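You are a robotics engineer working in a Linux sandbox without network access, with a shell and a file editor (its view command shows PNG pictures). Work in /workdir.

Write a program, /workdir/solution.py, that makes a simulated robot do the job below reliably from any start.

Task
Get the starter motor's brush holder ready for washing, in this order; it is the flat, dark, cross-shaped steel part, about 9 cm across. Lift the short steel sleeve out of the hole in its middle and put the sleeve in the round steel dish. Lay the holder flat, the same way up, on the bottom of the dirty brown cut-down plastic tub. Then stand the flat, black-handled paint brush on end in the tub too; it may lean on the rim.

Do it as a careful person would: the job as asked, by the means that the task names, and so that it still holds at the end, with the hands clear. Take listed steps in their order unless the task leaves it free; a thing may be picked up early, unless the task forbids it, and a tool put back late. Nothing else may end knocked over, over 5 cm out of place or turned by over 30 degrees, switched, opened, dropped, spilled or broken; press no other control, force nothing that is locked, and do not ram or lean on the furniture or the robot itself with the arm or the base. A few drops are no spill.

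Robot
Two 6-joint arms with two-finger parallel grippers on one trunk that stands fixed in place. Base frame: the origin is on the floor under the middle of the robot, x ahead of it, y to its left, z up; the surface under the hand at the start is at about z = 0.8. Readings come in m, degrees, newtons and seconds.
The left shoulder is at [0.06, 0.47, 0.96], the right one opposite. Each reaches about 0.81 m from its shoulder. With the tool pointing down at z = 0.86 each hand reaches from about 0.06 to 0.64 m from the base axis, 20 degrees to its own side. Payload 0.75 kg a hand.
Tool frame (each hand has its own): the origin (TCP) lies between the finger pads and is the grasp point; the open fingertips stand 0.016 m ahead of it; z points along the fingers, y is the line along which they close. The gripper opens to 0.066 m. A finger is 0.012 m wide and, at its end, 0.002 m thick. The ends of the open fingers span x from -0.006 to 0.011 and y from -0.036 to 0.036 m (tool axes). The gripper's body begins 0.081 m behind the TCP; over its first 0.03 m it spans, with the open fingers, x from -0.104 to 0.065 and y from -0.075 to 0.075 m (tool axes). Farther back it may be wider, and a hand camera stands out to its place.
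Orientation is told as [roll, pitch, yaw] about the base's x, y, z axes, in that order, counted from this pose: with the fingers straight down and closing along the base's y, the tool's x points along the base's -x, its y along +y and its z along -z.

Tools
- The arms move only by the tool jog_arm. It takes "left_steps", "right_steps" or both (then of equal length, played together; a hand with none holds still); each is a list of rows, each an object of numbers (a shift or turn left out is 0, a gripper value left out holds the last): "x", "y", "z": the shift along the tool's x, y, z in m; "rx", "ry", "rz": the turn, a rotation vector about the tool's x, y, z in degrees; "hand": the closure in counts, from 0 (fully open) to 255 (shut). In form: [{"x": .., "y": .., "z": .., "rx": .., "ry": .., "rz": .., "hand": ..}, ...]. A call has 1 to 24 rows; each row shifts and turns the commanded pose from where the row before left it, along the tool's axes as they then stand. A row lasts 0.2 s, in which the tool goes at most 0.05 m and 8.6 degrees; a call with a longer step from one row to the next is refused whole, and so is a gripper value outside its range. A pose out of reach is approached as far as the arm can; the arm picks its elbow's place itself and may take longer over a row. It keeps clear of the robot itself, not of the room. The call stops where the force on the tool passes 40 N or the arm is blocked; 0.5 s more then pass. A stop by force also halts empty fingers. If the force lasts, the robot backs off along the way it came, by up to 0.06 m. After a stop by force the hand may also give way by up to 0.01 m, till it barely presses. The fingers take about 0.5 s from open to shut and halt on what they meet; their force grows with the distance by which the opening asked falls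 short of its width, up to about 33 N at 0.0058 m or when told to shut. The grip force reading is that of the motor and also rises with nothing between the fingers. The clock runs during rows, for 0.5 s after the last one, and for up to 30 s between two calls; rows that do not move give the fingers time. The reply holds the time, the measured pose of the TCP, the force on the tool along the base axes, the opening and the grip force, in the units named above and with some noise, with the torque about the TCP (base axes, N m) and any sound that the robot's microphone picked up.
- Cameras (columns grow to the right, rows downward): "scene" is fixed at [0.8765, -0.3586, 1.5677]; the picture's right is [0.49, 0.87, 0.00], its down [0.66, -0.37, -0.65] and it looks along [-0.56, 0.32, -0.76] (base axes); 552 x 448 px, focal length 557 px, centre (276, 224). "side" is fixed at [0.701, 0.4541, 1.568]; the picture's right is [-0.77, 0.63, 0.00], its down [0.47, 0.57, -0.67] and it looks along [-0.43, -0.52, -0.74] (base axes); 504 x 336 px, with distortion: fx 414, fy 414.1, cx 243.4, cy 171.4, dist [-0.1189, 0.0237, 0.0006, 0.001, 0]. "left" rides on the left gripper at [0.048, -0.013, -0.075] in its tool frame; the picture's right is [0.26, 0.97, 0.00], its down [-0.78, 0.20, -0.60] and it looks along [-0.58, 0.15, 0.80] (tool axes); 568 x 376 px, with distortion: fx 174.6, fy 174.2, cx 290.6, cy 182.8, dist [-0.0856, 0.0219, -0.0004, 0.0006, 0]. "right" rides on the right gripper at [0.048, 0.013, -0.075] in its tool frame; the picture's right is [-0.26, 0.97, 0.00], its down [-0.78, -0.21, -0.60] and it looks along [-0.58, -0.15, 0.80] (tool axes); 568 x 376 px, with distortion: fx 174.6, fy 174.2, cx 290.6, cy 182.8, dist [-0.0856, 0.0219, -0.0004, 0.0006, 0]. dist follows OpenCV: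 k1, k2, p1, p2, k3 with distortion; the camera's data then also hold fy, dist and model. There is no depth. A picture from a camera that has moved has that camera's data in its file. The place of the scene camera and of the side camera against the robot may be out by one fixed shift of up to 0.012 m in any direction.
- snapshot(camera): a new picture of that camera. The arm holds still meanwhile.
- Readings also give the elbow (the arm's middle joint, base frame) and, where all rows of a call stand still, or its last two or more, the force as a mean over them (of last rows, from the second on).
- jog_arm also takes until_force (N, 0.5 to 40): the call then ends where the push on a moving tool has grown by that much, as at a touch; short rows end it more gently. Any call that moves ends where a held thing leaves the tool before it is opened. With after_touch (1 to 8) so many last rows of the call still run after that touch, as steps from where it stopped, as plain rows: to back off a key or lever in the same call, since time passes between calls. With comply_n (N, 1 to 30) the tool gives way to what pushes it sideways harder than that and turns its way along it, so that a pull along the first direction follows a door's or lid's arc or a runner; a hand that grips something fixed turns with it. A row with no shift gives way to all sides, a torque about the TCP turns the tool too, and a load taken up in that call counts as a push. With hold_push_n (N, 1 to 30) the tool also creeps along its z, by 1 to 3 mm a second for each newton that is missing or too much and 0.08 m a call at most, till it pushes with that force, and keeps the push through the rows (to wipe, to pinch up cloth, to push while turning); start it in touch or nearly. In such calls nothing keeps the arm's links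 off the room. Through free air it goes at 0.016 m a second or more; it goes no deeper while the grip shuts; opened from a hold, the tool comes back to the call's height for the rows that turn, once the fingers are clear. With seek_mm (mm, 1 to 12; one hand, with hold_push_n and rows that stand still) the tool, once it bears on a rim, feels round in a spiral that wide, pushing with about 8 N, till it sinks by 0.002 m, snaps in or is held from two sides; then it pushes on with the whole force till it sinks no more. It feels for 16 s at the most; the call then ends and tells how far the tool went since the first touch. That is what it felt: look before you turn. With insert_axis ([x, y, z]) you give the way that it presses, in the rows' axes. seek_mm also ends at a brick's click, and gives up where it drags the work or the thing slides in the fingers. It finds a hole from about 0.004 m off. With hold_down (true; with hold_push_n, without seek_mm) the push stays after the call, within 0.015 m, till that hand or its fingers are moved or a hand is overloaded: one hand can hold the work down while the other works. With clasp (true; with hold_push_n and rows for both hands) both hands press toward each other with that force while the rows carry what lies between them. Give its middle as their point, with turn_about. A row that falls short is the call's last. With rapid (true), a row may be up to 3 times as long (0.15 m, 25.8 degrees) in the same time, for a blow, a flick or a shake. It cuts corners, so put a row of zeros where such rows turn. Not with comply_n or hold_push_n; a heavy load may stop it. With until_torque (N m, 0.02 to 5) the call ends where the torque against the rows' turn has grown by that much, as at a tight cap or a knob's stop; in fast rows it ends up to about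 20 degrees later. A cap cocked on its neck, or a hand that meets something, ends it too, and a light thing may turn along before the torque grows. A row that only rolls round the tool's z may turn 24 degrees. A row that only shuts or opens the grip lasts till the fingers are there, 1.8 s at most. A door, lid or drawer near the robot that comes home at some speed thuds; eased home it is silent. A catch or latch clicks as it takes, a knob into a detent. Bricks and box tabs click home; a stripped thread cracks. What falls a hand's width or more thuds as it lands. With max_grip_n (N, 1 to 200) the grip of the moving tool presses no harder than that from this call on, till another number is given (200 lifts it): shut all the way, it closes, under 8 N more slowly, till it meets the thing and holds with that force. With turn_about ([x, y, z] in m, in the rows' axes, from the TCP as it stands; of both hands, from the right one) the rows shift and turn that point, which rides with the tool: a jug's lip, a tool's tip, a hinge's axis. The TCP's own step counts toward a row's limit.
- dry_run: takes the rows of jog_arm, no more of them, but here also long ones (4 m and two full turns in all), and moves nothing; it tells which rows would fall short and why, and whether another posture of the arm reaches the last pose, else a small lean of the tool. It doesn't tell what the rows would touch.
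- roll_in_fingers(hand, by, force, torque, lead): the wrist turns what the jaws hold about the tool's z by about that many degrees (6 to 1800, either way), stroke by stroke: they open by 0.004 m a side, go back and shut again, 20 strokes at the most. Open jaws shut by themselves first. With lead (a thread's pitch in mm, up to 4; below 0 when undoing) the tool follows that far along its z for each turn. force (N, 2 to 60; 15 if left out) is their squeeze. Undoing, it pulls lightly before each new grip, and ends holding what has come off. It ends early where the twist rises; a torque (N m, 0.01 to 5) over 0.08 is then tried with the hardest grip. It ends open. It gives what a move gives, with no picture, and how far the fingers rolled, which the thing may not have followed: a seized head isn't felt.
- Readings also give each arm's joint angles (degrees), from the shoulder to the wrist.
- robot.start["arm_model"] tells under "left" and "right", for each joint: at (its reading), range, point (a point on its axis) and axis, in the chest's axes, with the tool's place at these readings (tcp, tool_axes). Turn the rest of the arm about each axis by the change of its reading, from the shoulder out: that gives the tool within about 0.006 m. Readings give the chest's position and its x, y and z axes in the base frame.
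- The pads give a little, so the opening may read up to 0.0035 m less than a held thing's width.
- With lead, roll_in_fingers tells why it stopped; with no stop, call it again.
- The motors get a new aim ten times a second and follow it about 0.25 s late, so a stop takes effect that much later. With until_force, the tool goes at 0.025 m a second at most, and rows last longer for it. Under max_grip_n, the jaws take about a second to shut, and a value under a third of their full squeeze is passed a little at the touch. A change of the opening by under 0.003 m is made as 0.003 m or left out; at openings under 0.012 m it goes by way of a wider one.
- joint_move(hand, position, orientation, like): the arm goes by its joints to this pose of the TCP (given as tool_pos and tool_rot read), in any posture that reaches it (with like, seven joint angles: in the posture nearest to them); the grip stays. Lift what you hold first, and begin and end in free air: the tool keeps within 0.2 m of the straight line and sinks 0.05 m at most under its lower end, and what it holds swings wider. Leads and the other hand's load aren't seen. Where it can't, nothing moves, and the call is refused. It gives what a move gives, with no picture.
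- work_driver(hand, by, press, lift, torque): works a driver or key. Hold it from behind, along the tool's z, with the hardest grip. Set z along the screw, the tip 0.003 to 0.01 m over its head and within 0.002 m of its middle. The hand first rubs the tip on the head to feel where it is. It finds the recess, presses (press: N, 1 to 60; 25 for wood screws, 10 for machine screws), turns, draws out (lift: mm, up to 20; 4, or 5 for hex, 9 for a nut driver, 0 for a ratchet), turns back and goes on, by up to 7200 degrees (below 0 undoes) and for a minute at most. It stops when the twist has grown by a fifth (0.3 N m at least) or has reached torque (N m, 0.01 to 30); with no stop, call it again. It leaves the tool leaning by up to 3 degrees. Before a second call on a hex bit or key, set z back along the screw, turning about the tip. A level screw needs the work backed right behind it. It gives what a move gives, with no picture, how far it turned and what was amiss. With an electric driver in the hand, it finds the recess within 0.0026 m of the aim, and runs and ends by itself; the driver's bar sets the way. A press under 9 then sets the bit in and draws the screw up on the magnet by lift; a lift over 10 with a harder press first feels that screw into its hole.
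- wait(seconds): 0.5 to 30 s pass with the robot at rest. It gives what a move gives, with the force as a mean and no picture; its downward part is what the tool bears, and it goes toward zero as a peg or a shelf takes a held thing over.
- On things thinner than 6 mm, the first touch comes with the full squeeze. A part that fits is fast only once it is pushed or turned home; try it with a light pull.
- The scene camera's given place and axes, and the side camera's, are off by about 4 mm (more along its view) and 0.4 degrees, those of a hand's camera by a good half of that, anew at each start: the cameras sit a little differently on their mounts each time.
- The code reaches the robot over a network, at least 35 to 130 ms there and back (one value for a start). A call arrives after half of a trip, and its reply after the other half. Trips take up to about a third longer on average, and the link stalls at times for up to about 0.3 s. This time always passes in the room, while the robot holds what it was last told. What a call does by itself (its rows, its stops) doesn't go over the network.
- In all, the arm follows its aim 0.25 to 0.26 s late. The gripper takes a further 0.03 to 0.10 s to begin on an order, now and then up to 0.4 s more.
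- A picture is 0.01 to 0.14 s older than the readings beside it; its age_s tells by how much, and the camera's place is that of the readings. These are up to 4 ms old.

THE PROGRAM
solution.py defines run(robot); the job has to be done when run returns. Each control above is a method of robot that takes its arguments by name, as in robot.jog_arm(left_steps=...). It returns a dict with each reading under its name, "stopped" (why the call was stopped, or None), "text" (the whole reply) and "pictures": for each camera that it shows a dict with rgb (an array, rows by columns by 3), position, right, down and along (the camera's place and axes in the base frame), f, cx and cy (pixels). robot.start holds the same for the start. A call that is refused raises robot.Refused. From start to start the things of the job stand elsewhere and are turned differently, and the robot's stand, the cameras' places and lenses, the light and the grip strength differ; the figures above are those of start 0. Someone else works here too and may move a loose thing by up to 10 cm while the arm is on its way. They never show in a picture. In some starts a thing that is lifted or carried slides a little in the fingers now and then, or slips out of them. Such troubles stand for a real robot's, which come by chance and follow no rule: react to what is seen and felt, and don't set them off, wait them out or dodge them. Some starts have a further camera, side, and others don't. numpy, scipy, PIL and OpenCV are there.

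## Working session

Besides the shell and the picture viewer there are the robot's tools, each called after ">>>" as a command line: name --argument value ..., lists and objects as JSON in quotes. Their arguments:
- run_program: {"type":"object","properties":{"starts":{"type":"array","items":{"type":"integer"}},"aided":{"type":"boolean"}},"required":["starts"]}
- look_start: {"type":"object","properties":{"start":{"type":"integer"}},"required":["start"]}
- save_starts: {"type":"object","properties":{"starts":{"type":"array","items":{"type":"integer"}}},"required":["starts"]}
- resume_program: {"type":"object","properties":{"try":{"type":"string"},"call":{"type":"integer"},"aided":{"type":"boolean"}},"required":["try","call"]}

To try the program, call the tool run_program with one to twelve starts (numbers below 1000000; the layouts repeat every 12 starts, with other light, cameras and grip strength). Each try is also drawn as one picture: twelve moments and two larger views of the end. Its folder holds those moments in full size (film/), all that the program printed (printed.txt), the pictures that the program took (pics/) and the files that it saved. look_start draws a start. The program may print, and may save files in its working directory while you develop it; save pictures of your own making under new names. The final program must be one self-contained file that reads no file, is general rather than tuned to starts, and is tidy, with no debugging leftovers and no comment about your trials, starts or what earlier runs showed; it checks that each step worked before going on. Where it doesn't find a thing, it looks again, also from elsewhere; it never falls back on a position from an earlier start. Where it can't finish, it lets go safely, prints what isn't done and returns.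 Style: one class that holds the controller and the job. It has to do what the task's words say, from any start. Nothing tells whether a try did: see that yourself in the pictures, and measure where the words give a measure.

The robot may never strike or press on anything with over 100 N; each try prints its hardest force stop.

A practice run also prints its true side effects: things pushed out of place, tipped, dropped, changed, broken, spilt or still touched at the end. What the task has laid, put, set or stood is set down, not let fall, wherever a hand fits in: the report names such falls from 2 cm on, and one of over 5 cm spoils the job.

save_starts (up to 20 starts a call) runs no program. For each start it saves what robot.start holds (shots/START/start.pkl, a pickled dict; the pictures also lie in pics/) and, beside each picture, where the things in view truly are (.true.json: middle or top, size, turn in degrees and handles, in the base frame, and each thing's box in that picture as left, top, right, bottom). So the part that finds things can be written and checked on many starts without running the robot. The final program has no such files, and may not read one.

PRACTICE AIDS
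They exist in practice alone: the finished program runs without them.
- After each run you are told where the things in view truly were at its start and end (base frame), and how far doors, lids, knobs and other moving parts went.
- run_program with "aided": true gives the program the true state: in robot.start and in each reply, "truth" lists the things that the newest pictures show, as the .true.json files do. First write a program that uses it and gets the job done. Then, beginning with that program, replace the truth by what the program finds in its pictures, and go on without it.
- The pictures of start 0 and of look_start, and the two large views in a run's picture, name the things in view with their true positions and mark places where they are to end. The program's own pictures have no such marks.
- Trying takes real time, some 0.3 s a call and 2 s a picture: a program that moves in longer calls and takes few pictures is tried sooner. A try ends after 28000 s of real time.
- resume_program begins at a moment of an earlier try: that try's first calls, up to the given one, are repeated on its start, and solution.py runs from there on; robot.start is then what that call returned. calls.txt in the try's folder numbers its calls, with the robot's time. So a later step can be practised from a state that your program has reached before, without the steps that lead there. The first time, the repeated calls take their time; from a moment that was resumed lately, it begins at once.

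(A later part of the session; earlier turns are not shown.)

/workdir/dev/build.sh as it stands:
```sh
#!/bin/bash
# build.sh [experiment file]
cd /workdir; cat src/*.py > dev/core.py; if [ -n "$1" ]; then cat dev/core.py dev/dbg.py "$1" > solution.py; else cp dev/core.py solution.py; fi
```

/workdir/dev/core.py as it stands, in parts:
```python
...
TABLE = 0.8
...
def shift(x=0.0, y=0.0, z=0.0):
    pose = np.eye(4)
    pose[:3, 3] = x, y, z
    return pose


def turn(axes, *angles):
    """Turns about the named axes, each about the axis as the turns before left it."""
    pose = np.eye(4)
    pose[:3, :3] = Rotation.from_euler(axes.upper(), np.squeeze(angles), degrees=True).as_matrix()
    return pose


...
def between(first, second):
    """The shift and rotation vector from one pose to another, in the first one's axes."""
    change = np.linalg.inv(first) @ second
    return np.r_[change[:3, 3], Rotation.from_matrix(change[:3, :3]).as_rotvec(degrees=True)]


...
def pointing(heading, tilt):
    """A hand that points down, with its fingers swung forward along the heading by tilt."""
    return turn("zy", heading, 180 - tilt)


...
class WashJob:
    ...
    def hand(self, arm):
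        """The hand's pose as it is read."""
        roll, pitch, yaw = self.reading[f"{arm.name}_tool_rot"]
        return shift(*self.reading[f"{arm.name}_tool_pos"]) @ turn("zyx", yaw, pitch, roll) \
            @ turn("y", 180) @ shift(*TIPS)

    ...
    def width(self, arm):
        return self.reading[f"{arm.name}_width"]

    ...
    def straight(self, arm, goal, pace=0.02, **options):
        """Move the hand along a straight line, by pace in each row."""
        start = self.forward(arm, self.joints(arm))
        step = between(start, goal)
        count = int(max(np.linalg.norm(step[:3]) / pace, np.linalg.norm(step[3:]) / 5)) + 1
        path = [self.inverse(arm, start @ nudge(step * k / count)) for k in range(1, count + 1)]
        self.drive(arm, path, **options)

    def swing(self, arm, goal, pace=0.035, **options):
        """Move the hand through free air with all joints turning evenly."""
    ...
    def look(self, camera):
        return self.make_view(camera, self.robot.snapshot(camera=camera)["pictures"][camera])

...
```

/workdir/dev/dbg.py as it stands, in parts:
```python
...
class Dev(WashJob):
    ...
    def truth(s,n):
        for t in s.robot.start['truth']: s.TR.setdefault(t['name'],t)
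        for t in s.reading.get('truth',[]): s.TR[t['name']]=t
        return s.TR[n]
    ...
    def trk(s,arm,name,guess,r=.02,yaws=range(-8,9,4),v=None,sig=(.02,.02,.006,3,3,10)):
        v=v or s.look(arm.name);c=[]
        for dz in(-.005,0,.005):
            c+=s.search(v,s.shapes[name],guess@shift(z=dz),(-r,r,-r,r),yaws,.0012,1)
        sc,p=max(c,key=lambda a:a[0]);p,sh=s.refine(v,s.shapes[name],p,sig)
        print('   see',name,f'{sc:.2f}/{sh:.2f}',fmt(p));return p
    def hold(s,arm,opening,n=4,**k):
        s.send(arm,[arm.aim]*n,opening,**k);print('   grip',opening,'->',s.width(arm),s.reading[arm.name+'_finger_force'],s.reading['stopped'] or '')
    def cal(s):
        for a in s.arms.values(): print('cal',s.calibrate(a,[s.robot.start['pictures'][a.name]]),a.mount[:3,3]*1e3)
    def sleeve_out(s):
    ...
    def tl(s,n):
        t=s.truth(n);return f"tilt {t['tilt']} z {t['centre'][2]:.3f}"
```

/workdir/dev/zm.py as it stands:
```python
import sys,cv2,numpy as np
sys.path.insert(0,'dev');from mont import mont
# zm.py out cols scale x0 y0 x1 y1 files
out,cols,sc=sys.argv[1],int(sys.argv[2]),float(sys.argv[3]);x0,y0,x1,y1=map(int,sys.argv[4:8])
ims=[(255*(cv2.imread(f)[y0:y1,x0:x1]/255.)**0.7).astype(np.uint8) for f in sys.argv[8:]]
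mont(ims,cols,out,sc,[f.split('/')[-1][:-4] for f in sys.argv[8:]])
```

>>> run_program --starts '[0,5]' --aided true

```text
start 0: the program ran to its end; ended at 396 s after 220 calls; force stops 0; side effects: none; picture: runs/007_start0/film.png
truly, at the start (base frame, m): keeper sleeve middle [0.41, -0.05, 0.809], turned -90.0 degrees; dish top [0.421, 0.183, 0.814], turned -64.0 degrees; brush holder middle [0.41, -0.05, 0.806], turned -90.0 degrees; wash tub top [0.55, -0.03, 0.804], turned -90.0 degrees; paint brush middle [0.438, -0.294, 0.806], turned -6.0 degrees; cut-down tub middle [0.55, -0.03, 0.837], turned -90.0 degrees; steel parts dish middle [0.421, 0.183, 0.821], turned -64.0 degrees; scrap of emery cloth middle [0.662, -0.215, 0.806], its own corners [[0.646, -0.172, 0.805], [0.642, -0.257, 0.807], [0.679, -0.258, 0.806], [0.682, -0.174, 0.807]], 94% lying open
truly, at the end (base frame, m): keeper sleeve middle [0.424, 0.185, 0.823], turned -44.0 degrees; dish top [0.421, 0.183, 0.814], turned -64.0 degrees; brush holder middle [0.401, -0.108, 0.806], turned -86.0 degrees; wash tub top [0.55, -0.03, 0.804], turned -90.0 degrees; paint brush middle [0.438, -0.294, 0.806], turned -6.0 degrees; cut-down tub middle [0.55, -0.03, 0.837], turned -90.0 degrees; steel parts dish middle [0.421, 0.183, 0.821], turned -64.0 degrees; scrap of emery cloth middle [0.662, -0.215, 0.806], its own corners [[0.646, -0.172, 0.805], [0.642, -0.257, 0.807], [0.679, -0.258, 0.806], [0.682, -0.174, 0.807]], 94% lying open; taped carton middle [0.705, 0.013, 0.818], turned -89.0 degrees; starter armature middle [0.741, -0.11, 0.834], turned -131.0 degrees; carbon brush middle [0.69, -0.272, 0.811], turned 10.0 degrees; solenoid plunger middle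 [0.722, -0.205, 0.813], turned -80.0 degrees; centre plate middle [0.757, -0.091, 0.839], turned to 0.0 degrees (shut 0.0, open 360.0); carbon brush middle [0.678, -0.308, 0.811], turned -80.0 degrees; shift fork middle [0.767, -0.088, 0.868], turned to -0.0 degrees (shut 0.0, open 22.0); drive pinion middle [0.777, -0.067, 0.834], slid to -0.0 (shut 0.0, open 0.015)
truly, parts that move: centre plate turns from 0 (shut) to 360 (open) degrees: 0 at the start, 0 to 0 on the way, 0 at the end; shift fork turns from 0 (shut) to 22 (open) degrees: -0 at the start, -0 to -0 on the way, -0 at the end; drive pinion slides from 0 (shut) to 15 (open) mm: -0 at the start, -0 to -0 on the way, -0 at the end
w16.8
   grip 0.03 -> 0.0297 0.1 
===== box 0.029 0 0.004 14 20
   see holder 0.88/1.00 [396.9 -87.3 801.8] yaw 11.7 slope 0.8
   see holder 0.77/1.00 [398.1 -87.7 802.2] yaw 11.6 slope 1.1
   tip in holder [28.1 -0.3  4.7]
   grip 0 -> 0.0165 17.8 
    tilt 0 z 0.818 w16.5 | tilt 0 z 0.831 w16.5 | tilt 1 z 0.838 w16.5 | tilt 0 z 0.834 w16.5 | tilt 0 z 0.829 w16.5
   grip 0.03 -> 0.0306 0.1 
===== wall 0.022 0.0078 0.004 0 20
   see holder 0.87/1.00 [398.7 -87.4 801.8] yaw 11.4 slope 1.5
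   see holder 0.82/1.00 [399.4 -89.  801.4] yaw 11.4 slope 2.6
   tip in holder [23.6  8.5  4.3]
   grip 0 -> 0.0006 33.1 
    tilt 0 z 0.814 w0.6 | tilt 0 z 0.829 w0.6 | tilt 3 z 0.837 w0.6 | tilt 2 z 0.833 w0.6 | tilt 2 z 0.827 w0.6
   grip 0.014 -> 0.0135 0.0 
===== notch 0 0 0.004 0 20
   see holder 0.87/1.00 [395.9 -91.8 801.9] yaw 10.3 slope 1.6
   see holder 0.89/1.00 [397.5 -93.1 802.1] yaw 10.3 slope 1.6
   tip in holder [-1.6 -2.   2.3]
   grip 0 -> 0.0369 18.4 
    tilt 0 z 0.818 w36.9 | tilt 1 z 0.835 w36.9 | tilt 1 z 0.839 w36.9 | tilt 1 z 0.836 w36.9 | tilt 1 z 0.832 w36.9
   grip 0.055 -> 0.0549 0.1 
===== notch 0 0 0.005 12 20
   see holder 0.87/1.00 [393.2 -95.4 800.3] yaw 10.0 slope 1.8
   see holder 0.88/1.00 [394.7 -95.9 801.1] yaw 10.1 slope 2.4
   tip in holder [0.1 0.5 4.9]
   grip 0 -> 0.0396 18.0 
    tilt 0 z 0.817 w39.6 | tilt 0 z 0.831 w39.6 | tilt 0 z 0.840 w39.3 | tilt 0 z 0.837 w39.3 | tilt 0 z 0.833 w39.3
   grip 0.055 -> 0.0555 0.0 
===== box 0.029 0 0.005 28 8
   see holder 0.86/1.00 [ 393.8 -101.6  800.8] yaw 9.0 slope 0.8
   see holder 0.79/1.00 [ 395.  -101.8  801.1] yaw 8.9 slope 1.2
   tip in holder [29.2 -0.   5. ]
   grip 0 -> 0.0168 8.5 
    tilt 0 z 0.818 w16.8 | tilt 0 z 0.831 w16.8 | tilt 0 z 0.840 w16.8 | tilt 1 z 0.834 w16.8 | tilt 1 z 0.831 w16.8
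   grip 0.03 -> 0.03 0.1 
===== box 0.029 0 0.005 28 200
   see holder 0.87/1.00 [ 393.5 -105.2  800.9] yaw 7.6 slope 0.9
   see holder 0.83/1.00 [ 394.6 -105.3  801.4] yaw 7.7 slope 1.2
   tip in holder [29.  -0.5  4.4]
   grip 0 -> 0.0165 33.4 
    tilt 0 z 0.817 w16.5 | tilt 0 z 0.831 w16.5 | tilt 0 z 0.837 w16.5 | tilt 0 z 0.834 w16.5 | tilt 0 z 0.831 w16.5
   grip 0.03 -> 0.0303 0.1 
===== wall 0.029 0.0078 0.006 28 10
   see holder 0.85/1.00 [ 392.8 -108.2  800.8] yaw 6.2 slope 0.9
   see holder 0.82/1.00 [ 394.  -108.4  800.9] yaw 6.1 slope 1.7
   tip in holder [31.   9.4  8. ]
   grip 0 -> 0.0012 8.7 
    tilt 0 z 0.818 w1.2 | tilt 0 z 0.806 w0.0
   grip 0.014 -> 0.0138 0.0

start 5: the program ran to its end; ended at 378 s after 223 calls; force stops 0; side effects: none; picture: runs/007_start5/film.png
truly, at the start (base frame, m): keeper sleeve middle [0.36, -0.1, 0.809], turned -90.0 degrees; dish top [0.352, 0.123, 0.814], turned -78.0 degrees; brush holder middle [0.36, -0.1, 0.806], turned -90.0 degrees; wash tub top [0.5, -0.08, 0.804], turned -90.0 degrees; paint brush middle [0.441, -0.352, 0.806], turned 62.0 degrees; cut-down tub middle [0.5, -0.08, 0.837], turned -90.0 degrees; steel parts dish middle [0.352, 0.123, 0.821], turned -78.0 degrees; carbon brush middle [0.628, -0.358, 0.811], turned -80.0 degrees; scrap of emery cloth middle [0.612, -0.265, 0.806], its own corners [[0.596, -0.222, 0.805], [0.592, -0.307, 0.807], [0.629, -0.308, 0.806], [0.632, -0.224, 0.807]], 94% lying open; carbon brush middle [0.64, -0.322, 0.811], turned 10.0 degrees; solenoid plunger middle [0.671, -0.255, 0.813], turned -80.0 degrees; starter armature middle [0.691, -0.16, 0.834], turned -131.0 degrees; worn carbon brush middle [0.727, -0.42, 0.811], turned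 -120.0 degrees; shaft cap middle [0.734, -0.27, 0.811], turned -90.0 degrees; rubber ring middle [0.722, -0.233, 0.806], turned -90.0 degrees; green screwdriver middle [0.705, -0.406, 0.814], turned -156.0 degrees
truly, at the end (base frame, m): keeper sleeve middle [0.347, 0.116, 0.823], turned -45.0 degrees; dish top [0.352, 0.123, 0.814], turned -78.0 degrees; brush holder middle [0.341, -0.047, 0.806], turned -75.0 degrees; wash tub top [0.5, -0.08, 0.804], turned -90.0 degrees; paint brush middle [0.441, -0.352, 0.806], turned 62.0 degrees; cut-down tub middle [0.5, -0.08, 0.837], turned -90.0 degrees; steel parts dish middle [0.352, 0.123, 0.821], turned -78.0 degrees; taped carton middle [0.655, -0.037, 0.818], turned -89.0 degrees; scrap of emery cloth middle [0.612, -0.265, 0.806], its own corners [[0.596, -0.222, 0.805], [0.592, -0.307, 0.807], [0.629, -0.308, 0.806], [0.632, -0.224, 0.807]], 94% lying open; starter armature middle [0.691, -0.16, 0.834], turned -131.0 degrees; centre plate middle [0.707, -0.141, 0.839], turned to 0.0 degrees (shut 0.0, open 360.0); spotted rag middle [0.704, 0.09, 0.807], its own corners [[0.602, 0.2, 0.801], [0.603, -0.007, 0.801], [0.802, 0.002, 0.801], [0.811, 0.178, 0.801]], 74% lying open; shift fork middle [0.717, -0.139, 0.868], turned to -0.0 degrees (shut 0.0, open 22.0); drive pinion middle [0.727, -0.118, 0.834], slid to -0.0 (shut 0.0, open 0.015); solenoid plunger middle [0.671, -0.255, 0.813], turned -80.0 degrees; carbon brush middle [0.64, -0.322, 0.811], turned 10.0 degrees
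truly, parts that move: centre plate turns from 0 (shut) to 360 (open) degrees: 0 at the start, 0 to 0 on the way, 0 at the end; shift fork turns from 0 (shut) to 22 (open) degrees: -0 at the start, -0 to -0 on the way, -0 at the end; drive pinion slides from 0 (shut) to 15 (open) mm: -0 at the start, -0 to -0 on the way, -0 at the end
8 | tilt 1 z 0.835 w16.8 | tilt 1 z 0.831 w16.8
   grip 0.03 -> 0.0297 0.3 
===== box 0.029 0 0.004 14 20
   see holder 0.84/1.00 [342.5 -64.4 802.6] yaw 13.2 slope 2.0
   see holder 0.78/1.00 [343.4 -66.6 801.7] yaw 13.0 slope 2.8
   tip in holder [29.1 -0.   5. ]
   grip 0 -> 0.0165 20.3 
    tilt 1 z 0.816 w16.5 | tilt 1 z 0.828 w16.5 | tilt 0 z 0.836 w16.5 | tilt 1 z 0.834 w16.5 | tilt 1 z 0.830 w16.5
   grip 0.03 -> 0.0294 0.0 
===== wall 0.022 0.0078 0.004 0 20
   see holder 0.84/1.00 [344.3 -61.5 802.2] yaw 12.7 slope 2.4
   see holder 0.84/1.00 [345.2 -63.7 801.2] yaw 12.5 slope 2.8
   tip in holder [20.8  7.   3.5]
   grip 0 -> 0.0008 19.8 
    tilt 0 z 0.815 w0.8 | tilt 0 z 0.830 w0.8 | tilt 0 z 0.836 w0.8 | tilt 1 z 0.834 w0.8 | tilt 0 z 0.831 w0.8
   grip 0.014 -> 0.0137 0.0 
===== notch 0 0 0.004 0 20
   see holder 0.83/1.00 [344.5 -56.4 802.9] yaw 12.6 slope 2.5
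   see holder 0.86/1.00 [345.5 -58.7 802.3] yaw 12.4 slope 3.1
   tip in holder [1.4 0.2 5.2]
   grip 0 -> 0.0364 18.7 
    tilt 0 z 0.818 w36.1 | tilt 1 z 0.830 w36.1 | tilt 1 z 0.835 w36.1 | tilt 1 z 0.835 w36.1 | tilt 1 z 0.830 w36.1
   grip 0.055 -> 0.0549 0.1 
===== notch 0 0 0.005 12 20
   see holder 0.85/1.00 [339.7 -52.  800.8] yaw 13.2 slope 2.1
   see holder 0.87/1.00 [341.3 -53.9 800.7] yaw 13.2 slope 3.6
   tip in holder [0.7 0.1 6.2]
   grip 0 -> 0.0456 18.1 
    tilt 0 z 0.810 w36.7
   grip 0.055 -> 0.0546 0.1 
===== box 0.029 0 0.005 28 8
   see holder 0.84/1.00 [333.7 -48.8 801.4] yaw 13.6 slope 0.7
   see holder 0.84/1.00 [335.  -49.6 801.1] yaw 13.8 slope 2.1
   tip in holder [29.6  0.4  6.9]
   grip 0 -> 0.0168 8.1 
    tilt 1 z 0.815 w16.8 | tilt 1 z 0.827 w16.8 | tilt 0 z 0.837 w16.8 | tilt 0 z 0.834 w16.8 | tilt 0 z 0.829 w16.8
   grip 0.03 -> 0.03 0.0 
===== box 0.029 0 0.005 28 200
   see holder 0.84/1.00 [332.2 -45.8 801.7] yaw 14.3 slope 0.9
   see holder 0.79/1.00 [333.4 -47.1 801.1] yaw 14.3 slope 1.0
   tip in holder [29.3  2.4  6.7]
   grip 0 -> 0.0165 33.0 
    tilt 1 z 0.816 w16.5 | tilt 1 z 0.828 w16.5 | tilt 0 z 0.837 w16.5 | tilt 1 z 0.834 w16.5 | tilt 1 z 0.827 w16.5
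   grip 0.03 -> 0.0305 0.1 
===== wall 0.029 0.0078 0.006 28 10
   see holder 0.86/1.00 [331.7 -38.3 801.5] yaw 17.5 slope 0.3
   see holder 0.81/1.00 [332.7 -39.7 801.4] yaw 17.4 slope 1.5
   tip in holder [28.6  7.9  6.7]
   grip 0 -> 0.0011 8.8 
    tilt 1 z 0.816 w1.1 | tilt 1 z 0.830 w1.1 | tilt 1 z 0.836 w1.1 | tilt 1 z 0.837 w1.1 | tilt 1 z 0.829 w1.1
   grip 0.014 -> 0.014 0.1
```

```bash
cd /workdir; for s in 0 5; do echo "######## $s"; grep -v "see holder" runs/007_start$s/printed.txt | cut -c1-200; done
```

```text
######## 0
cal 0.9154929577464789 [ 46.2 -13.6 -93.7]
cal 0.9295774647887324 [ 45.3  13.7 -93. ]
   grip 0 -> 0.0297 12.3 
   grip 0.045 -> 0.0447 0.0 
    TRUE keeper sleeve [0.424, 0.185, 0.823] yaw -44.0 tilt 0 [0.814, 0.832]
    TRUE brush holder [0.41, -0.047, 0.806] yaw -90.0 tilt 0 [0.8, 0.813]
===== box 0.029 0 0.007 28 20
   tip in holder [28.8  0.6  6.1]
   grip 0 -> 0.0165 19.5 
    tilt 1 z 0.814 w16.5 | tilt 1 z 0.832 w16.5 | tilt 0 z 0.838 w16.5 | tilt 0 z 0.834 w16.5 | tilt 0 z 0.831 w16.5
   grip 0.03 -> 0.0306 0.0 
===== box 0.029 0 0.005 28 20
   tip in holder [29.5  0.6  6.1]
   grip 0 -> 0.0165 18.7 
    tilt 0 z 0.806 w0.0
   grip 0.03 -> 0.0057 0.0 
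===== box 0.022 0 0.007 28 20
   tip in holder [23.   0.2 10. ]
   grip 0 -> 0.0 4.4 
    tilt 0 z 0.806 w0.0 | tilt 0 z 0.806 w0.0 | tilt 0 z 0.806 w0.0 | tilt 0 z 0.806 w0.0 | tilt 0 z 0.806 w0.0
   grip 0.03 -> 0.03 0.0 
===== box 0.022 0 0.005 28 20
   tip in holder [23.   1.1  6.6]
   grip 0 -> 0.0165 18.7 
    tilt 1 z 0.815 w16.5 | tilt 1 z 0.830 w16.5 | tilt 0 z 0.838 w16.5 | tilt 0 z 0.834 w16.5 | tilt 0 z 0.830 w16.5
   grip 0.03 -> 0.0306 0.1 
===== wall 0.026 0.0078 0.006 28 20
   tip in holder [25.5  7.7  7.5]
   grip 0 -> 0.0006 33.2 
    tilt 0 z 0.817 w0.6 | tilt 0 z 0.830 w0.6 | tilt 0 z 0.837 w0.6 | tilt 1 z 0.834 w0.6 | tilt 1 z 0.829 w0.6
   grip 0.014 -> 0.0135 0.0 
===== box 0.021 0 0.004 0 20
   tip in holder [20.5 -0.2  4.3]
   grip 0 -> 0.0165 18.5 
    tilt 0 z 0.816 w16.5 | tilt 0 z 0.831 w16.5 | tilt 0 z 0.839 w16.5 | tilt 0 z 0.835 w16.5 | tilt 0 z 0.829 w16.5
   grip 0.03 -> 0.0306 0.0 
===== box 0.029 0 0.004 0 20
   tip in holder [26.8 -0.7  2.8]
   grip 0 -> 0.0168 18.9 
    tilt 0 z 0.819 w16.8 | tilt 0 z 0.833 w16.8 | tilt 0 z 0.838 w16.8 | tilt 0 z 0.835 w16.8 | tilt 0 z 0.832 w16.8
   grip 0.03 -> 0.0297 0.1 
===== box 0.029 0 0.004 14 20
   tip in holder [28.1 -0.3  4.7]
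   grip 0 -> 0.0165 17.8 
    tilt 0 z 0.818 w16.5 | tilt 0 z 0.831 w16.5 | tilt 1 z 0.838 w16.5 | tilt 0 z 0.834 w16.5 | tilt 0 z 0.829 w16.5
   grip 0.03 -> 0.0306 0.1 
===== wall 0.022 0.0078 0.004 0 20
   tip in holder [23.6  8.5  4.3]
   grip 0 -> 0.0006 33.1 
    tilt 0 z 0.814 w0.6 | tilt 0 z 0.829 w0.6 | tilt 3 z 0.837 w0.6 | tilt 2 z 0.833 w0.6 | tilt 2 z 0.827 w0.6
   grip 0.014 -> 0.0135 0.0 
===== notch 0 0 0.004 0 20
   tip in holder [-1.6 -2.   2.3]
   grip 0 -> 0.0369 18.4 
    tilt 0 z 0.818 w36.9 | tilt 1 z 0.835 w36.9 | tilt 1 z 0.839 w36.9 | tilt 1 z 0.836 w36.9 | tilt 1 z 0.832 w36.9
   grip 0.055 -> 0.0549 0.1 
===== notch 0 0 0.005 12 20
   tip in holder [0.1 0.5 4.9]
   grip 0 -> 0.0396 18.0 
    tilt 0 z 0.817 w39.6 | tilt 0 z 0.831 w39.6 | tilt 0 z 0.840 w39.3 | tilt 0 z 0.837 w39.3 | tilt 0 z 0.833 w39.3
   grip 0.055 -> 0.0555 0.0 
===== box 0.029 0 0.005 28 8
   tip in holder [29.2 -0.   5. ]
   grip 0 -> 0.0168 8.5 
    tilt 0 z 0.818 w16.8 | tilt 0 z 0.831 w16.8 | tilt 0 z 0.840 w16.8 | tilt 1 z 0.834 w16.8 | tilt 1 z 0.831 w16.8
   grip 0.03 -> 0.03 0.1 
===== box 0.029 0 0.005 28 200
   tip in holder [29.  -0.5  4.4]
   grip 0 -> 0.0165 33.4 
    tilt 0 z 0.817 w16.5 | tilt 0 z 0.831 w16.5 | tilt 0 z 0.837 w16.5 | tilt 0 z 0.834 w16.5 | tilt 0 z 0.831 w16.5
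   grip 0.03 -> 0.0303 0.1 
===== wall 0.029 0.0078 0.006 28 10
   tip in holder [31.   9.4  8. ]
   grip 0 -> 0.0012 8.7 
    tilt 0 z 0.818 w1.2 | tilt 0 z 0.806 w0.0
   grip 0.014 -> 0.0138 0.0 
######## 5
cal 0.9014084507042254 [ 47.4 -12.3 -91.2]
cal 0.9225352112676056 [ 44.7  12.5 -89.2]
   grip 0 -> 0.0297 12.0 
   grip 0.045 -> 0.0445 0.1 
    TRUE keeper sleeve [0.347, 0.116, 0.823] yaw -45.0 tilt 0 [0.814, 0.832]
    TRUE brush holder [0.357, -0.097, 0.806] yaw -90.0 tilt 0 [0.8, 0.813]
===== box 0.029 0 0.007 28 20
   tip in holder [31.7 -1.   7.5]
   grip 0 -> 0.0165 19.6 
    tilt 1 z 0.817 w16.5 | tilt 1 z 0.830 w16.5 | tilt 0 z 0.837 w16.5 | tilt 1 z 0.836 w16.5 | tilt 1 z 0.832 w16.5
   grip 0.03 -> 0.0297 0.1 
===== box 0.029 0 0.005 28 20
   tip in holder [29.6 -0.1  6.4]
   grip 0 -> 0.0168 19.6 
    tilt 0 z 0.816 w16.8 | tilt 1 z 0.830 w16.8 | tilt 1 z 0.836 w16.5 | tilt 1 z 0.835 w16.5 | tilt 1 z 0.829 w16.5
   grip 0.03 -> 0.0297 0.1 
===== box 0.022 0 0.007 28 20
   tip in holder [22.3  0.4  9.4]
   grip 0 -> 0.0165 19.1 
    tilt 1 z 0.815 w16.5 | tilt 1 z 0.828 w16.5 | tilt 0 z 0.835 w16.5 | tilt 1 z 0.833 w16.5 | tilt 0 z 0.830 w16.5
   grip 0.03 -> 0.0297 0.0 
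===== box 0.022 0 0.005 28 20
   tip in holder [23.3 -0.1  8.8]
   grip 0 -> 0.0171 19.1 
    tilt 1 z 0.814 w16.5 | tilt 1 z 0.828 w16.5 | tilt 1 z 0.836 w16.5 | tilt 1 z 0.833 w16.5 | tilt 1 z 0.828 w16.5
   grip 0.03 -> 0.0297 0.1 
===== wall 0.026 0.0078 0.006 28 20
   tip in holder [25.9  6.6  6.5]
   grip 0 -> 0.0006 33.6 
    tilt 1 z 0.816 w0.6 | tilt 1 z 0.829 w0.6 | tilt 0 z 0.837 w0.6 | tilt 1 z 0.834 w0.6 | tilt 0 z 0.830 w0.6
   grip 0.014 -> 0.0134 0.0 
===== box 0.021 0 0.004 0 20
   tip in holder [20.4 -0.4  3.6]
   grip 0 -> 0.0168 18.6 
    tilt 0 z 0.818 w16.8 | tilt 0 z 0.831 w16.8 | tilt 0 z 0.837 w16.8 | tilt 0 z 0.836 w16.8 | tilt 0 z 0.831 w16.8
   grip 0.03 -> 0.0297 0.0 
===== box 0.029 0 0.004 0 20
   tip in holder [27.8 -0.6  4.2]
   grip 0 -> 0.0168 19.2 
    tilt 1 z 0.816 w16.8 | tilt 1 z 0.831 w16.8 | tilt 0 z 0.839 w16.8 | tilt 1 z 0.835 w16.8 | tilt 1 z 0.831 w16.8
   grip 0.03 -> 0.0297 0.3 
===== box 0.029 0 0.004 14 20
   tip in holder [29.1 -0.   5. ]
   grip 0 -> 0.0165 20.3 
    tilt 1 z 0.816 w16.5 | tilt 1 z 0.828 w16.5 | tilt 0 z 0.836 w16.5 | tilt 1 z 0.834 w16.5 | tilt 1 z 0.830 w16.5
   grip 0.03 -> 0.0294 0.0 
===== wall 0.022 0.0078 0.004 0 20
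   tip in holder [20.8  7.   3.5]
   grip 0 -> 0.0008 19.8 
    tilt 0 z 0.815 w0.8 | tilt 0 z 0.830 w0.8 | tilt 0 z 0.836 w0.8 | tilt 1 z 0.834 w0.8 | tilt 0 z 0.831 w0.8
   grip 0.014 -> 0.0137 0.0 
===== notch 0 0 0.004 0 20
   tip in holder [1.4 0.2 5.2]
   grip 0 -> 0.0364 18.7 
    tilt 0 z 0.818 w36.1 | tilt 1 z 0.830 w36.1 | tilt 1 z 0.835 w36.1 | tilt 1 z 0.835 w36.1 | tilt 1 z 0.830 w36.1
   grip 0.055 -> 0.0549 0.1 
===== notch 0 0 0.005 12 20
   tip in holder [0.7 0.1 6.2]
   grip 0 -> 0.0456 18.1 
    tilt 0 z 0.810 w36.7
   grip 0.055 -> 0.0546 0.1 
===== box 0.029 0 0.005 28 8
   tip in holder [29.6  0.4  6.9]
   grip 0 -> 0.0168 8.1 
    tilt 1 z 0.815 w16.8 | tilt 1 z 0.827 w16.8 | tilt 0 z 0.837 w16.8 | tilt 0 z 0.834 w16.8 | tilt 0 z 0.829 w16.8
   grip 0.03 -> 0.03 0.0 
===== box 0.029 0 0.005 28 200
   tip in holder [29.3  2.4  6.7]
   grip 0 -> 0.0165 33.0 
    tilt 1 z 0.816 w16.5 | tilt 1 z 0.828 w16.5 | tilt 0 z 0.837 w16.5 | tilt 1 z 0.834 w16.5 | tilt 1 z 0.827 w16.5
   grip 0.03 -> 0.0305 0.1 
===== wall 0.029 0.0078 0.006 28 10
   tip in holder [28.6  7.9  6.7]
   grip 0 -> 0.0011 8.8 
    tilt 1 z 0.816 w1.1 | tilt 1 z 0.830 w1.1 | tilt 1 z 0.836 w1.1 | tilt 1 z 0.837 w1.1 | tilt 1 z 0.829 w1.1
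   grip 0.014 -> 0.014 0.1 
```

```bash
cd /workdir && cat > dev/e7.py <<'E'
def run(robot):
    s=Dev(robot);s.cal();L,R=s.arms['left'],s.arms['right']
    s.sleeve_out()
    T=[(.029,.007,200,.036),(.029,.007,14,.036),(.027,.005,200,.03),(.027,.005,14,.03),(.029,.009,200,.036),(.029,.009,14,.036),(.029,.007,200,.036),(.027,.005,14,.03)]
    for r,z,f,op in T:
        print('=====',r,z,f,op)
        s.look('scene');tr=s.truth('brush holder');H=shift(*tr['centre'][:2],TABLE)@turn('z',(tr['yaw']+45)%90-45)
        if tr['tilt']>20: print('holder lost');return
        g=shift(r,0,z)@pointing(0,28)@turn('z',180)
        G=lambda z,b=0:H@shift(-b,0,z)@g
        s.swing(R,G(.06,.03),opening=op);H=s.trk(R,'holder',H)
        s.straight(R,G(.02,.005),pace=.008);H=s.trk(R,'holder',H)
        s.straight(R,G(0),pace=.003,touching=True);H2=s.trk(R,'holder',H);print('   tip in holder',(np.linalg.inv(H2)@s.hand(R))[:3,3]*1e3,between(g,np.linalg.inv(H2)@s.hand(R))[3:],s.reading['right_contact_force'])
        s.hold(R,0,8,max_grip_n=f);o=[s.tl('brush holder')]
        for zz,b in ((.008,0),(.025,0),(.03,.04),(.025,0)):
            s.straight(R,G(zz,b),pace=.004 if b==0 else .02);o.append(s.tl('brush holder')+f' w{s.width(R)*1e3:.1f}')
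            if s.reading['stopped'] or s.truth('brush holder')['tilt']>18: s.look('right');break
        print('   ',' | '.join(o))
        s.straight(R,G(.001),pace=.004,touching=True);s.hold(R,op,8);s.straight(R,G(.04),pace=.008)
E
bash dev/build.sh dev/e7.py
```

```text
(no output)
```

>>> run_program --starts '[2,8]' --aided true

```text
start 2: the program ran to its end; ended at 235 s after 136 calls; force stops 0; side effects: none; picture: runs/008_start2/film.png
truly, at the start (base frame, m): keeper sleeve middle [0.36, -0.1, 0.809], turned -90.0 degrees; dish top [0.332, 0.104, 0.814], turned -26.0 degrees; brush holder middle [0.36, -0.1, 0.806], turned -90.0 degrees; paint brush middle [0.349, -0.359, 0.806], turned 153.0 degrees; cut-down tub middle [0.5, -0.08, 0.837], turned -90.0 degrees; steel parts dish middle [0.332, 0.104, 0.821], turned -26.0 degrees; scrap of emery cloth middle [0.612, -0.265, 0.806], its own corners [[0.596, -0.222, 0.805], [0.592, -0.307, 0.807], [0.629, -0.308, 0.806], [0.632, -0.224, 0.807]], 94% lying open; carbon brush middle [0.628, -0.358, 0.811], turned -80.0 degrees; carbon brush middle [0.64, -0.322, 0.811], turned 10.0 degrees
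truly, at the end (base frame, m): keeper sleeve middle [0.332, 0.105, 0.823], turned -41.0 degrees; dish top [0.332, 0.104, 0.814], turned -26.0 degrees; brush holder middle [0.389, -0.179, 0.806], turned -84.0 degrees; wash tub top [0.5, -0.08, 0.804], turned -90.0 degrees; paint brush middle [0.349, -0.359, 0.806], turned 153.0 degrees; cut-down tub middle [0.5, -0.08, 0.837], turned -90.0 degrees; scrap of emery cloth middle [0.612, -0.265, 0.806], its own corners [[0.596, -0.222, 0.805], [0.592, -0.307, 0.807], [0.629, -0.308, 0.806], [0.632, -0.224, 0.807]], 94% lying open; starter armature middle [0.691, -0.16, 0.834], turned -131.0 degrees; carbon brush middle [0.64, -0.322, 0.811], turned 10.0 degrees; solenoid plunger middle [0.671, -0.255, 0.813], turned -80.0 degrees; taped carton middle [0.655, -0.037, 0.818], turned -89.0 degrees; steel parts dish middle [0.332, 0.104, 0.821], turned -26.0 degrees; carbon brush middle [0.628, -0.358, 0.811], turned -80.0 degrees; centre plate middle [0.707, -0.141, 0.839], turned to 0.0 degrees (shut 0.0, open 360.0); shift fork middle [0.717, -0.139, 0.868], turned to -0.0 degrees (shut 0.0, open 22.0); rubber ring middle [0.722, -0.233, 0.806], turned -90.0 degrees
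truly, parts that move: centre plate turns from 0 (shut) to 360 (open) degrees: 0 at the start, 0 to 0 on the way, 0 at the end; shift fork turns from 0 (shut) to 22 (open) degrees: -0 at the start, -0 to -0 on the way, -0 at the end; drive pinion slides from 0 (shut) to 15 (open) mm: -0 at the start, -0 to -0 on the way, -0 at the end
aw -10.9 slope 1.0
   tip in holder [28.  -1.2  6.1] [-0.5  0.4  0.2] [-10.1, -9.6, 4.6]
   grip 0 -> 0.0163 23.3 
    tilt 0 z 0.806 | tilt 0 z 0.815 w16.3 | tilt 1 z 0.831 w16.3 | tilt 1 z 0.835 w16.3 | tilt 1 z 0.830 w16.3
   grip 0.03 -> 0.0301 0.1 
===== 0.027 0.005 14 0.03
   see holder 0.86/1.00 [ 389.7 -189.8  809.9] yaw -12.4 slope 1.4
   see holder 0.64/0.89 [ 389.  -188.2  808.8] yaw -12.4 slope 0.7
   see holder 0.64/0.87 [ 388.2 -187.6  808.3] yaw -12.3 slope 0.3
   tip in holder [27.8 -0.   5.7] [-0.8  0.9  0.2] [-7.4, -8.9, 4.5]
   grip 0 -> 0.0165 13.2 
    tilt 0 z 0.806 | tilt 0 z 0.814 w16.5 | tilt 1 z 0.831 w16.5 | tilt 0 z 0.838 w16.5 | tilt 0 z 0.830 w16.5
   grip 0.03 -> 0.0306 0.1 
===== 0.029 0.009 200 0.036
   see holder 0.87/1.00 [ 386.6 -190.5  810. ] yaw -13.0 slope 1.0
   see holder 0.73/1.00 [ 385.9 -189.1  808.6] yaw -13.0 slope 0.5
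   see holder 0.70/0.97 [ 385.1 -188.7  808.2] yaw -12.9 slope 0.7
   tip in holder [29.7 -0.7 10.2] [-0.5 -0.1 -0.3] [-10.2, -10.6, 3.9]
   grip 0 -> 0.0 15.6 
    tilt 0 z 0.806 | tilt 0 z 0.806 w0.0 | tilt 0 z 0.806 w0.0 | tilt 0 z 0.806 w0.0 | tilt 0 z 0.806 w0.0
   grip 0.036 -> 0.0361 0.1 
===== 0.029 0.009 14 0.036
   see holder 0.86/1.00 [ 386.6 -190.6  809.9] yaw -13.0 slope 1.3
   see holder 0.75/1.00 [ 385.8 -189.3  808.7] yaw -13.0 slope 0.9
   see holder 0.69/0.98 [ 385.1 -188.9  808.6] yaw -12.9 slope 0.8
   tip in holder [30.2 -1.7  8.7] [-0.6  0.2 -0.2] [-6.1, -6.1, 5.1]
   grip 0 -> 0.0165 13.5 
    tilt 0 z 0.806 | tilt 8 z 0.811 w16.5 | tilt 0 z 0.806 w0.0
   grip 0.036 -> 0.0361 0.0 
===== 0.029 0.007 200 0.036
   see holder 0.78/1.00 [ 390.  -191.2  809.2] yaw -10.4 slope 1.1
   see holder 0.72/1.00 [ 389.3 -190.1  808.7] yaw -10.3 slope 1.3
   see holder 0.71/0.97 [ 389.7 -188.5  808.5] yaw -10.3 slope 1.3
   tip in holder [29.1 -0.6  8.2] [0.4 0.  0.1] [-5.9, -5.0, 3.9]
   grip 0 -> 0.0 18.1 
    tilt 0 z 0.806 | tilt 0 z 0.806 w0.0 | tilt 0 z 0.806 w0.0 | tilt 0 z 0.806 w0.0 | tilt 0 z 0.806 w0.0
   grip 0.036 -> 0.0361 0.1 
===== 0.027 0.005 14 0.03
   see holder 0.85/1.00 [ 391.4 -174.9  808.8] yaw 7.2 slope 0.8
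   see holder 0.67/0.95 [ 390.7 -174.4  807.8] yaw 7.2 slope 1.1
   see holder 0.61/0.87 [ 390.3 -173.9  807.8] yaw 7.5 slope 1.9
   tip in holder [28.2 -0.3  6. ] [ 0.7 -0.1  0.6] [-7.6, -10.0, 5.3]
   grip 0 -> 0.0165 13.3 
    tilt 0 z 0.807 | tilt 1 z 0.811 w16.5 | tilt 1 z 0.829 w16.5 | tilt 0 z 0.836 w16.5 | tilt 0 z 0.828 w16.5
   grip 0.03 -> 0.0306 0.1

start 8: the program ran to its end; ended at 251 s after 136 calls; force stops 0; side effects: none; picture: runs/008_start8/film.png
truly, at the start (base frame, m): keeper sleeve middle [0.46, 0.0, 0.809], turned -90.0 degrees; dish top [0.525, 0.21, 0.814], turned -122.0 degrees; brush holder middle [0.46, 0.0, 0.806], turned -90.0 degrees; wash tub top [0.584, -0.056, 0.804], turned -9.0 degrees; paint brush middle [0.469, -0.268, 0.806], turned -174.0 degrees; cut-down tub middle [0.584, -0.056, 0.837], turned -9.0 degrees; steel parts dish middle [0.525, 0.21, 0.821], turned -122.0 degrees
truly, at the end (base frame, m): keeper sleeve middle [0.525, 0.207, 0.823], turned -40.0 degrees; dish top [0.525, 0.21, 0.814], turned -122.0 degrees; brush holder middle [0.542, -0.038, 0.806], turned -64.0 degrees; wash tub top [0.627, -0.075, 0.804], turned -5.0 degrees; paint brush middle [0.469, -0.268, 0.806], turned -174.0 degrees; cut-down tub middle [0.627, -0.075, 0.837], turned -5.0 degrees; scrap of emery cloth middle [0.712, -0.165, 0.806], its own corners [[0.696, -0.122, 0.805], [0.692, -0.207, 0.807], [0.729, -0.208, 0.806], [0.732, -0.124, 0.807]], 94% lying open; starter armature middle [0.791, -0.06, 0.834], turned -131.0 degrees; taped carton middle [0.755, 0.063, 0.818], turned -89.0 degrees; steel parts dish middle [0.525, 0.21, 0.821], turned -122.0 degrees; centre plate middle [0.807, -0.041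, 0.839], turned to 0.0 degrees (shut 0.0, open 360.0); shift fork middle [0.817, -0.038, 0.868], turned to -0.0 degrees (shut 0.0, open 22.0); solenoid plunger middle [0.772, -0.155, 0.813], turned -80.0 degrees; carbon brush middle [0.74, -0.222, 0.811], turned 10.0 degrees; drive pinion middle [0.827, -0.017, 0.834], slid to -0.0 (shut 0.0, open 0.015); carbon brush middle [0.728, -0.258, 0.811], turned -80.0 degrees
truly, parts that move: centre plate turns from 0 (shut) to 360 (open) degrees: 0 at the start, 0 to 0 on the way, 0 at the end; shift fork turns from 0 (shut) to 22 (open) degrees: -0 at the start, -0 to -0 on the way, -0 at the end; drive pinion slides from 0 (shut) to 15 (open) mm: -0 at the start, -0 to -0 on the way, -0 at the end
3.3  -5.3 799. ] yaw 0.3 slope 2.1
   see holder 0.60/0.93 [463.8  -5.9 799.4] yaw 0.6 slope 2.4
   tip in holder [27.6  2.1  7.7] [1.  0.1 0.7] [-0.7, -0.3, 4.5]
   grip 0 -> 0.0163 32.7 
    tilt 0 z 0.806 | tilt 1 z 0.807 w16.3 | tilt 0 z 0.806 w0.0
   grip 0.03 -> 0.0072 0.0 
===== 0.027 0.005 14 0.03
   see holder 0.18/0.57 [465.9 -21.6 795.7] yaw 13.8 slope 1.3
   see holder 0.15/0.00 [449.9 -25.1 796. ] yaw 13.8 slope 1.3
   see holder 0.21/0.00 [455.8 -26.9 800.9] yaw 13.8 slope 1.3
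   tip in holder [26.1  3.9  9.2] [ 0.3  1.1 -0. ] [10.1, 11.6, 11.0]
   grip 0 -> 0.0 0.2 
    tilt 0 z 0.806 | tilt 0 z 0.806 w0.0 | tilt 0 z 0.806 w0.0 | tilt 0 z 0.806 w0.0 | tilt 0 z 0.806 w0.0
   grip 0.03 -> 0.0026 0.0 
===== 0.029 0.009 200 0.036
   see holder 0.22/0.64 [463.8 -29.6 789.9] yaw 15.5 slope 3.8
   see holder 0.13/0.00 [465.9 -23.4 794.8] yaw 11.5 slope 3.8
   see holder 0.17/0.00 [474.2 -21.1 800.3] yaw 11.5 slope 3.8
   tip in holder [21.1 -0.6  8.3] [ 0.   0.5 -0. ] [-12.0, -18.3, 4.6]
   grip 0 -> 0.0 25.5 
    tilt 0 z 0.806 | tilt 0 z 0.806 w0.0 | tilt 0 z 0.806 w0.0 | tilt 0 z 0.806 w0.0 | tilt 0 z 0.806 w0.0
   grip 0.036 -> 0.0062 0.1 
===== 0.029 0.009 14 0.036
   see holder 0.19/0.62 [479.  -29.7 796.3] yaw 5.3 slope 1.2
   see holder 0.20/0.00 [483.1 -28.9 801.2] yaw 9.3 slope 1.2
   see holder 0.25/0.00 [491.5 -28.7 804.6] yaw 10.0 slope 3.6
   tip in holder [21.8  1.4  9.1] [0.4 2.9 1.3] [-5.1, -4.6, 2.6]
   grip 0 -> 0.0 1.6 
    tilt 0 z 0.806 | tilt 0 z 0.806 w0.0 | tilt 0 z 0.806 w0.0 | tilt 0 z 0.806 w0.0 | tilt 0 z 0.806 w0.0
   grip 0.036 -> 0.0101 0.0 
===== 0.029 0.007 200 0.036
   see holder 0.20/0.47 [508.3 -36.2 792.7] yaw 17.5 slope 1.6
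   see holder 0.27/0.47 [511.6 -36.3 805.5] yaw 17.9 slope 1.4
   see holder 0.30/0.47 [519.6 -33.5 800.3] yaw 18.6 slope 1.4
   tip in holder [20.4  0.9 13.2] [-0.1 -0.   0.8] [-18.0, -19.2, 1.7]
   grip 0 -> 0.0005 0.1 
    tilt 0 z 0.806 | tilt 0 z 0.806 w0.5 | tilt 0 z 0.806 w0.5 | tilt 0 z 0.806 w0.5 | tilt 0 z 0.806 w0.5
   grip 0.036 -> 0.0098 0.0 
===== 0.027 0.005 14 0.03
   see holder 0.28/0.52 [536.7 -44.5 811.4] yaw 24.9 slope 2.7
   see holder 0.31/0.49 [539.  -44.8 821.6] yaw 25.7 slope 3.1
   see holder 0.33/0.49 [545.9 -42.1 811.7] yaw 26.6 slope 3.0
   tip in holder [18.9  1.  13.2] [-0.3 -0.3  0.7] [-21.8, -19.6, -0.1]
   grip 0 -> 0.0 18.6 
    tilt 0 z 0.806 | tilt 0 z 0.806 w0.0 | tilt 0 z 0.806 w0.0 | tilt 0 z 0.806 w0.0 | tilt 0 z 0.806 w0.0
   grip 0.03 -> 0.03 0.1
```

```bash
cd /workdir; for s in 2 8; do echo "######## $s"; grep -v "see holder" runs/008_start$s/printed.txt | cut -c1-200; done
```

```text
######## 2
cal 0.8943661971830986 [ 43.8 -14.9 -96.1]
cal 0.6619718309859155 [ 47.4  11.  -99.6]
   grip 0 -> 0.0297 13.0 
   grip 0.045 -> 0.0447 0.1 
    TRUE keeper sleeve [0.332, 0.105, 0.823] yaw -41.0 tilt 0 [0.814, 0.832]
    TRUE brush holder [0.36, -0.098, 0.806] yaw -90.0 tilt 0 [0.8, 0.813]
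===== 0.029 0.007 200 0.036
   tip in holder [37.6 11.3  5.4] [-0.9 -0.5 -1.2] [3.5, 3.1, 4.9]
   grip 0 -> 0.0 18.4 
    tilt 0 z 0.806 | tilt 0 z 0.806 w0.0 | tilt 0 z 0.806 w0.0 | tilt 0 z 0.806 w0.0 | tilt 0 z 0.806 w0.0
   grip 0.036 -> 0.0361 0.1 
===== 0.029 0.007 14 0.036
   tip in holder [27.4 -3.1  6.1] [-0.4  0.4  0.4] [-1.3, 0.6, 6.1]
   grip 0 -> 0.0165 13.7 
    tilt 0 z 0.806 | tilt 0 z 0.816 w16.5 | tilt 1 z 0.834 w16.5 | tilt 0 z 0.837 w16.5 | tilt 0 z 0.831 w16.5
   grip 0.036 -> 0.0354 0.0 
===== 0.027 0.005 200 0.03
   tip in holder [28.  -1.2  6.1] [-0.5  0.4  0.2] [-10.1, -9.6, 4.6]
   grip 0 -> 0.0163 23.3 
    tilt 0 z 0.806 | tilt 0 z 0.815 w16.3 | tilt 1 z 0.831 w16.3 | tilt 1 z 0.835 w16.3 | tilt 1 z 0.830 w16.3
   grip 0.03 -> 0.0301 0.1 
===== 0.027 0.005 14 0.03
   tip in holder [27.8 -0.   5.7] [-0.8  0.9  0.2] [-7.4, -8.9, 4.5]
   grip 0 -> 0.0165 13.2 
    tilt 0 z 0.806 | tilt 0 z 0.814 w16.5 | tilt 1 z 0.831 w16.5 | tilt 0 z 0.838 w16.5 | tilt 0 z 0.830 w16.5
   grip 0.03 -> 0.0306 0.1 
===== 0.029 0.009 200 0.036
   tip in holder [29.7 -0.7 10.2] [-0.5 -0.1 -0.3] [-10.2, -10.6, 3.9]
   grip 0 -> 0.0 15.6 
    tilt 0 z 0.806 | tilt 0 z 0.806 w0.0 | tilt 0 z 0.806 w0.0 | tilt 0 z 0.806 w0.0 | tilt 0 z 0.806 w0.0
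   grip 0.036 -> 0.0361 0.1 
===== 0.029 0.009 14 0.036
   tip in holder [30.2 -1.7  8.7] [-0.6  0.2 -0.2] [-6.1, -6.1, 5.1]
   grip 0 -> 0.0165 13.5 
    tilt 0 z 0.806 | tilt 8 z 0.811 w16.5 | tilt 0 z 0.806 w0.0
   grip 0.036 -> 0.0361 0.0 
===== 0.029 0.007 200 0.036
   tip in holder [29.1 -0.6  8.2] [0.4 0.  0.1] [-5.9, -5.0, 3.9]
   grip 0 -> 0.0 18.1 
    tilt 0 z 0.806 | tilt 0 z 0.806 w0.0 | tilt 0 z 0.806 w0.0 | tilt 0 z 0.806 w0.0 | tilt 0 z 0.806 w0.0
   grip 0.036 -> 0.0361 0.1 
===== 0.027 0.005 14 0.03
   tip in holder [28.2 -0.3  6. ] [ 0.7 -0.1  0.6] [-7.6, -10.0, 5.3]
   grip 0 -> 0.0165 13.3 
    tilt 0 z 0.807 | tilt 1 z 0.811 w16.5 | tilt 1 z 0.829 w16.5 | tilt 0 z 0.836 w16.5 | tilt 0 z 0.828 w16.5
   grip 0.03 -> 0.0306 0.1 
######## 8
cal 0.9154929577464789 [ 44.4 -11.5 -90.7]
cal 0.9507042253521126 [ 47.1  14.9 -93.7]
   grip 0 -> 0.0295 12.0 
   grip 0.045 -> 0.0444 0.1 
    TRUE keeper sleeve [0.525, 0.207, 0.823] yaw -40.0 tilt 0 [0.814, 0.832]
    TRUE brush holder [0.461, 0.001, 0.806] yaw -90.0 tilt 0 [0.8, 0.813]
===== 0.029 0.007 200 0.036
   tip in holder [27.3  1.1  7.5] [ 0.1  0.3 -0.1] [-16.1, -20.4, 3.5]
   grip 0 -> 0.0163 33.0 
    tilt 0 z 0.806 | tilt 0 z 0.810 w16.3 | tilt 0 z 0.833 w16.3 | tilt 0 z 0.839 w16.3 | tilt 0 z 0.829 w16.3
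   grip 0.036 -> 0.0365 0.1 
===== 0.029 0.007 14 0.036
   tip in holder [28.7  1.   8.3] [0.8 0.4 0.8] [-11.7, -15.8, 2.7]
   grip 0 -> 0.0168 12.4 
    tilt 0 z 0.806 | tilt 0 z 0.815 w16.8 | tilt 0 z 0.832 w16.8 | tilt 0 z 0.836 w16.8 | tilt 0 z 0.830 w16.8
   grip 0.036 -> 0.0358 0.0 
===== 0.027 0.005 200 0.03
   tip in holder [27.6  2.1  7.7] [1.  0.1 0.7] [-0.7, -0.3, 4.5]
   grip 0 -> 0.0163 32.7 
    tilt 0 z 0.806 | tilt 1 z 0.807 w16.3 | tilt 0 z 0.806 w0.0
   grip 0.03 -> 0.0072 0.0 
===== 0.027 0.005 14 0.03
   tip in holder [26.1  3.9  9.2] [ 0.3  1.1 -0. ] [10.1, 11.6, 11.0]
   grip 0 -> 0.0 0.2 
    tilt 0 z 0.806 | tilt 0 z 0.806 w0.0 | tilt 0 z 0.806 w0.0 | tilt 0 z 0.806 w0.0 | tilt 0 z 0.806 w0.0
   grip 0.03 -> 0.0026 0.0 
===== 0.029 0.009 200 0.036
   tip in holder [21.1 -0.6  8.3] [ 0.   0.5 -0. ] [-12.0, -18.3, 4.6]
   grip 0 -> 0.0 25.5 
    tilt 0 z 0.806 | tilt 0 z 0.806 w0.0 | tilt 0 z 0.806 w0.0 | tilt 0 z 0.806 w0.0 | tilt 0 z 0.806 w0.0
   grip 0.036 -> 0.0062 0.1 
===== 0.029 0.009 14 0.036
   tip in holder [21.8  1.4  9.1] [0.4 2.9 1.3] [-5.1, -4.6, 2.6]
   grip 0 -> 0.0 1.6 
    tilt 0 z 0.806 | tilt 0 z 0.806 w0.0 | tilt 0 z 0.806 w0.0 | tilt 0 z 0.806 w0.0 | tilt 0 z 0.806 w0.0
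   grip 0.036 -> 0.0101 0.0 
===== 0.029 0.007 200 0.036
   tip in holder [20.4  0.9 13.2] [-0.1 -0.   0.8] [-18.0, -19.2, 1.7]
   grip 0 -> 0.0005 0.1 
    tilt 0 z 0.806 | tilt 0 z 0.806 w0.5 | tilt 0 z 0.806 w0.5 | tilt 0 z 0.806 w0.5 | tilt 0 z 0.806 w0.5
   grip 0.036 -> 0.0098 0.0 
===== 0.027 0.005 14 0.03
   tip in holder [18.9  1.  13.2] [-0.3 -0.3  0.7] [-21.8, -19.6, -0.1]
   grip 0 -> 0.0 18.6 
    tilt 0 z 0.806 | tilt 0 z 0.806 w0.0 | tilt 0 z 0.806 w0.0 | tilt 0 z 0.806 w0.0 | tilt 0 z 0.806 w0.0
   grip 0.03 -> 0.03 0.1 
```

```bash
cd /workdir; ls runs/008_start8/pics/*.png | sed 's/.*\///' | tr '\n' ' '; P=runs/008_start8/pics; F=$(ls $P/*_right.png | sed -n '8,16p'); python dev/zm.py /tmp/a.png 3 2 160 40 440 290 $F
```

```text
000_left.png 000_right.png 000_scene.png 000_side.png 004_left.png 006_left.png 020_scene.png 021_scene.png 025_right.png 027_right.png 030_right.png 042_scene.png 044_right.png 046_right.png 049_right.png 060_scene.png 062_right.png 064_right.png 067_right.png 072_right.png 077_scene.png 079_right.png 081_right.png 084_right.png 095_scene.png 097_right.png 099_right.png 101_right.png 113_scene.png 115_right.png 117_right.png 119_right.png 130_scene.png 132_right.png 134_right.png 136_right.png 147_scene.png 149_right.png 151_right.png 153_right.png 
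```

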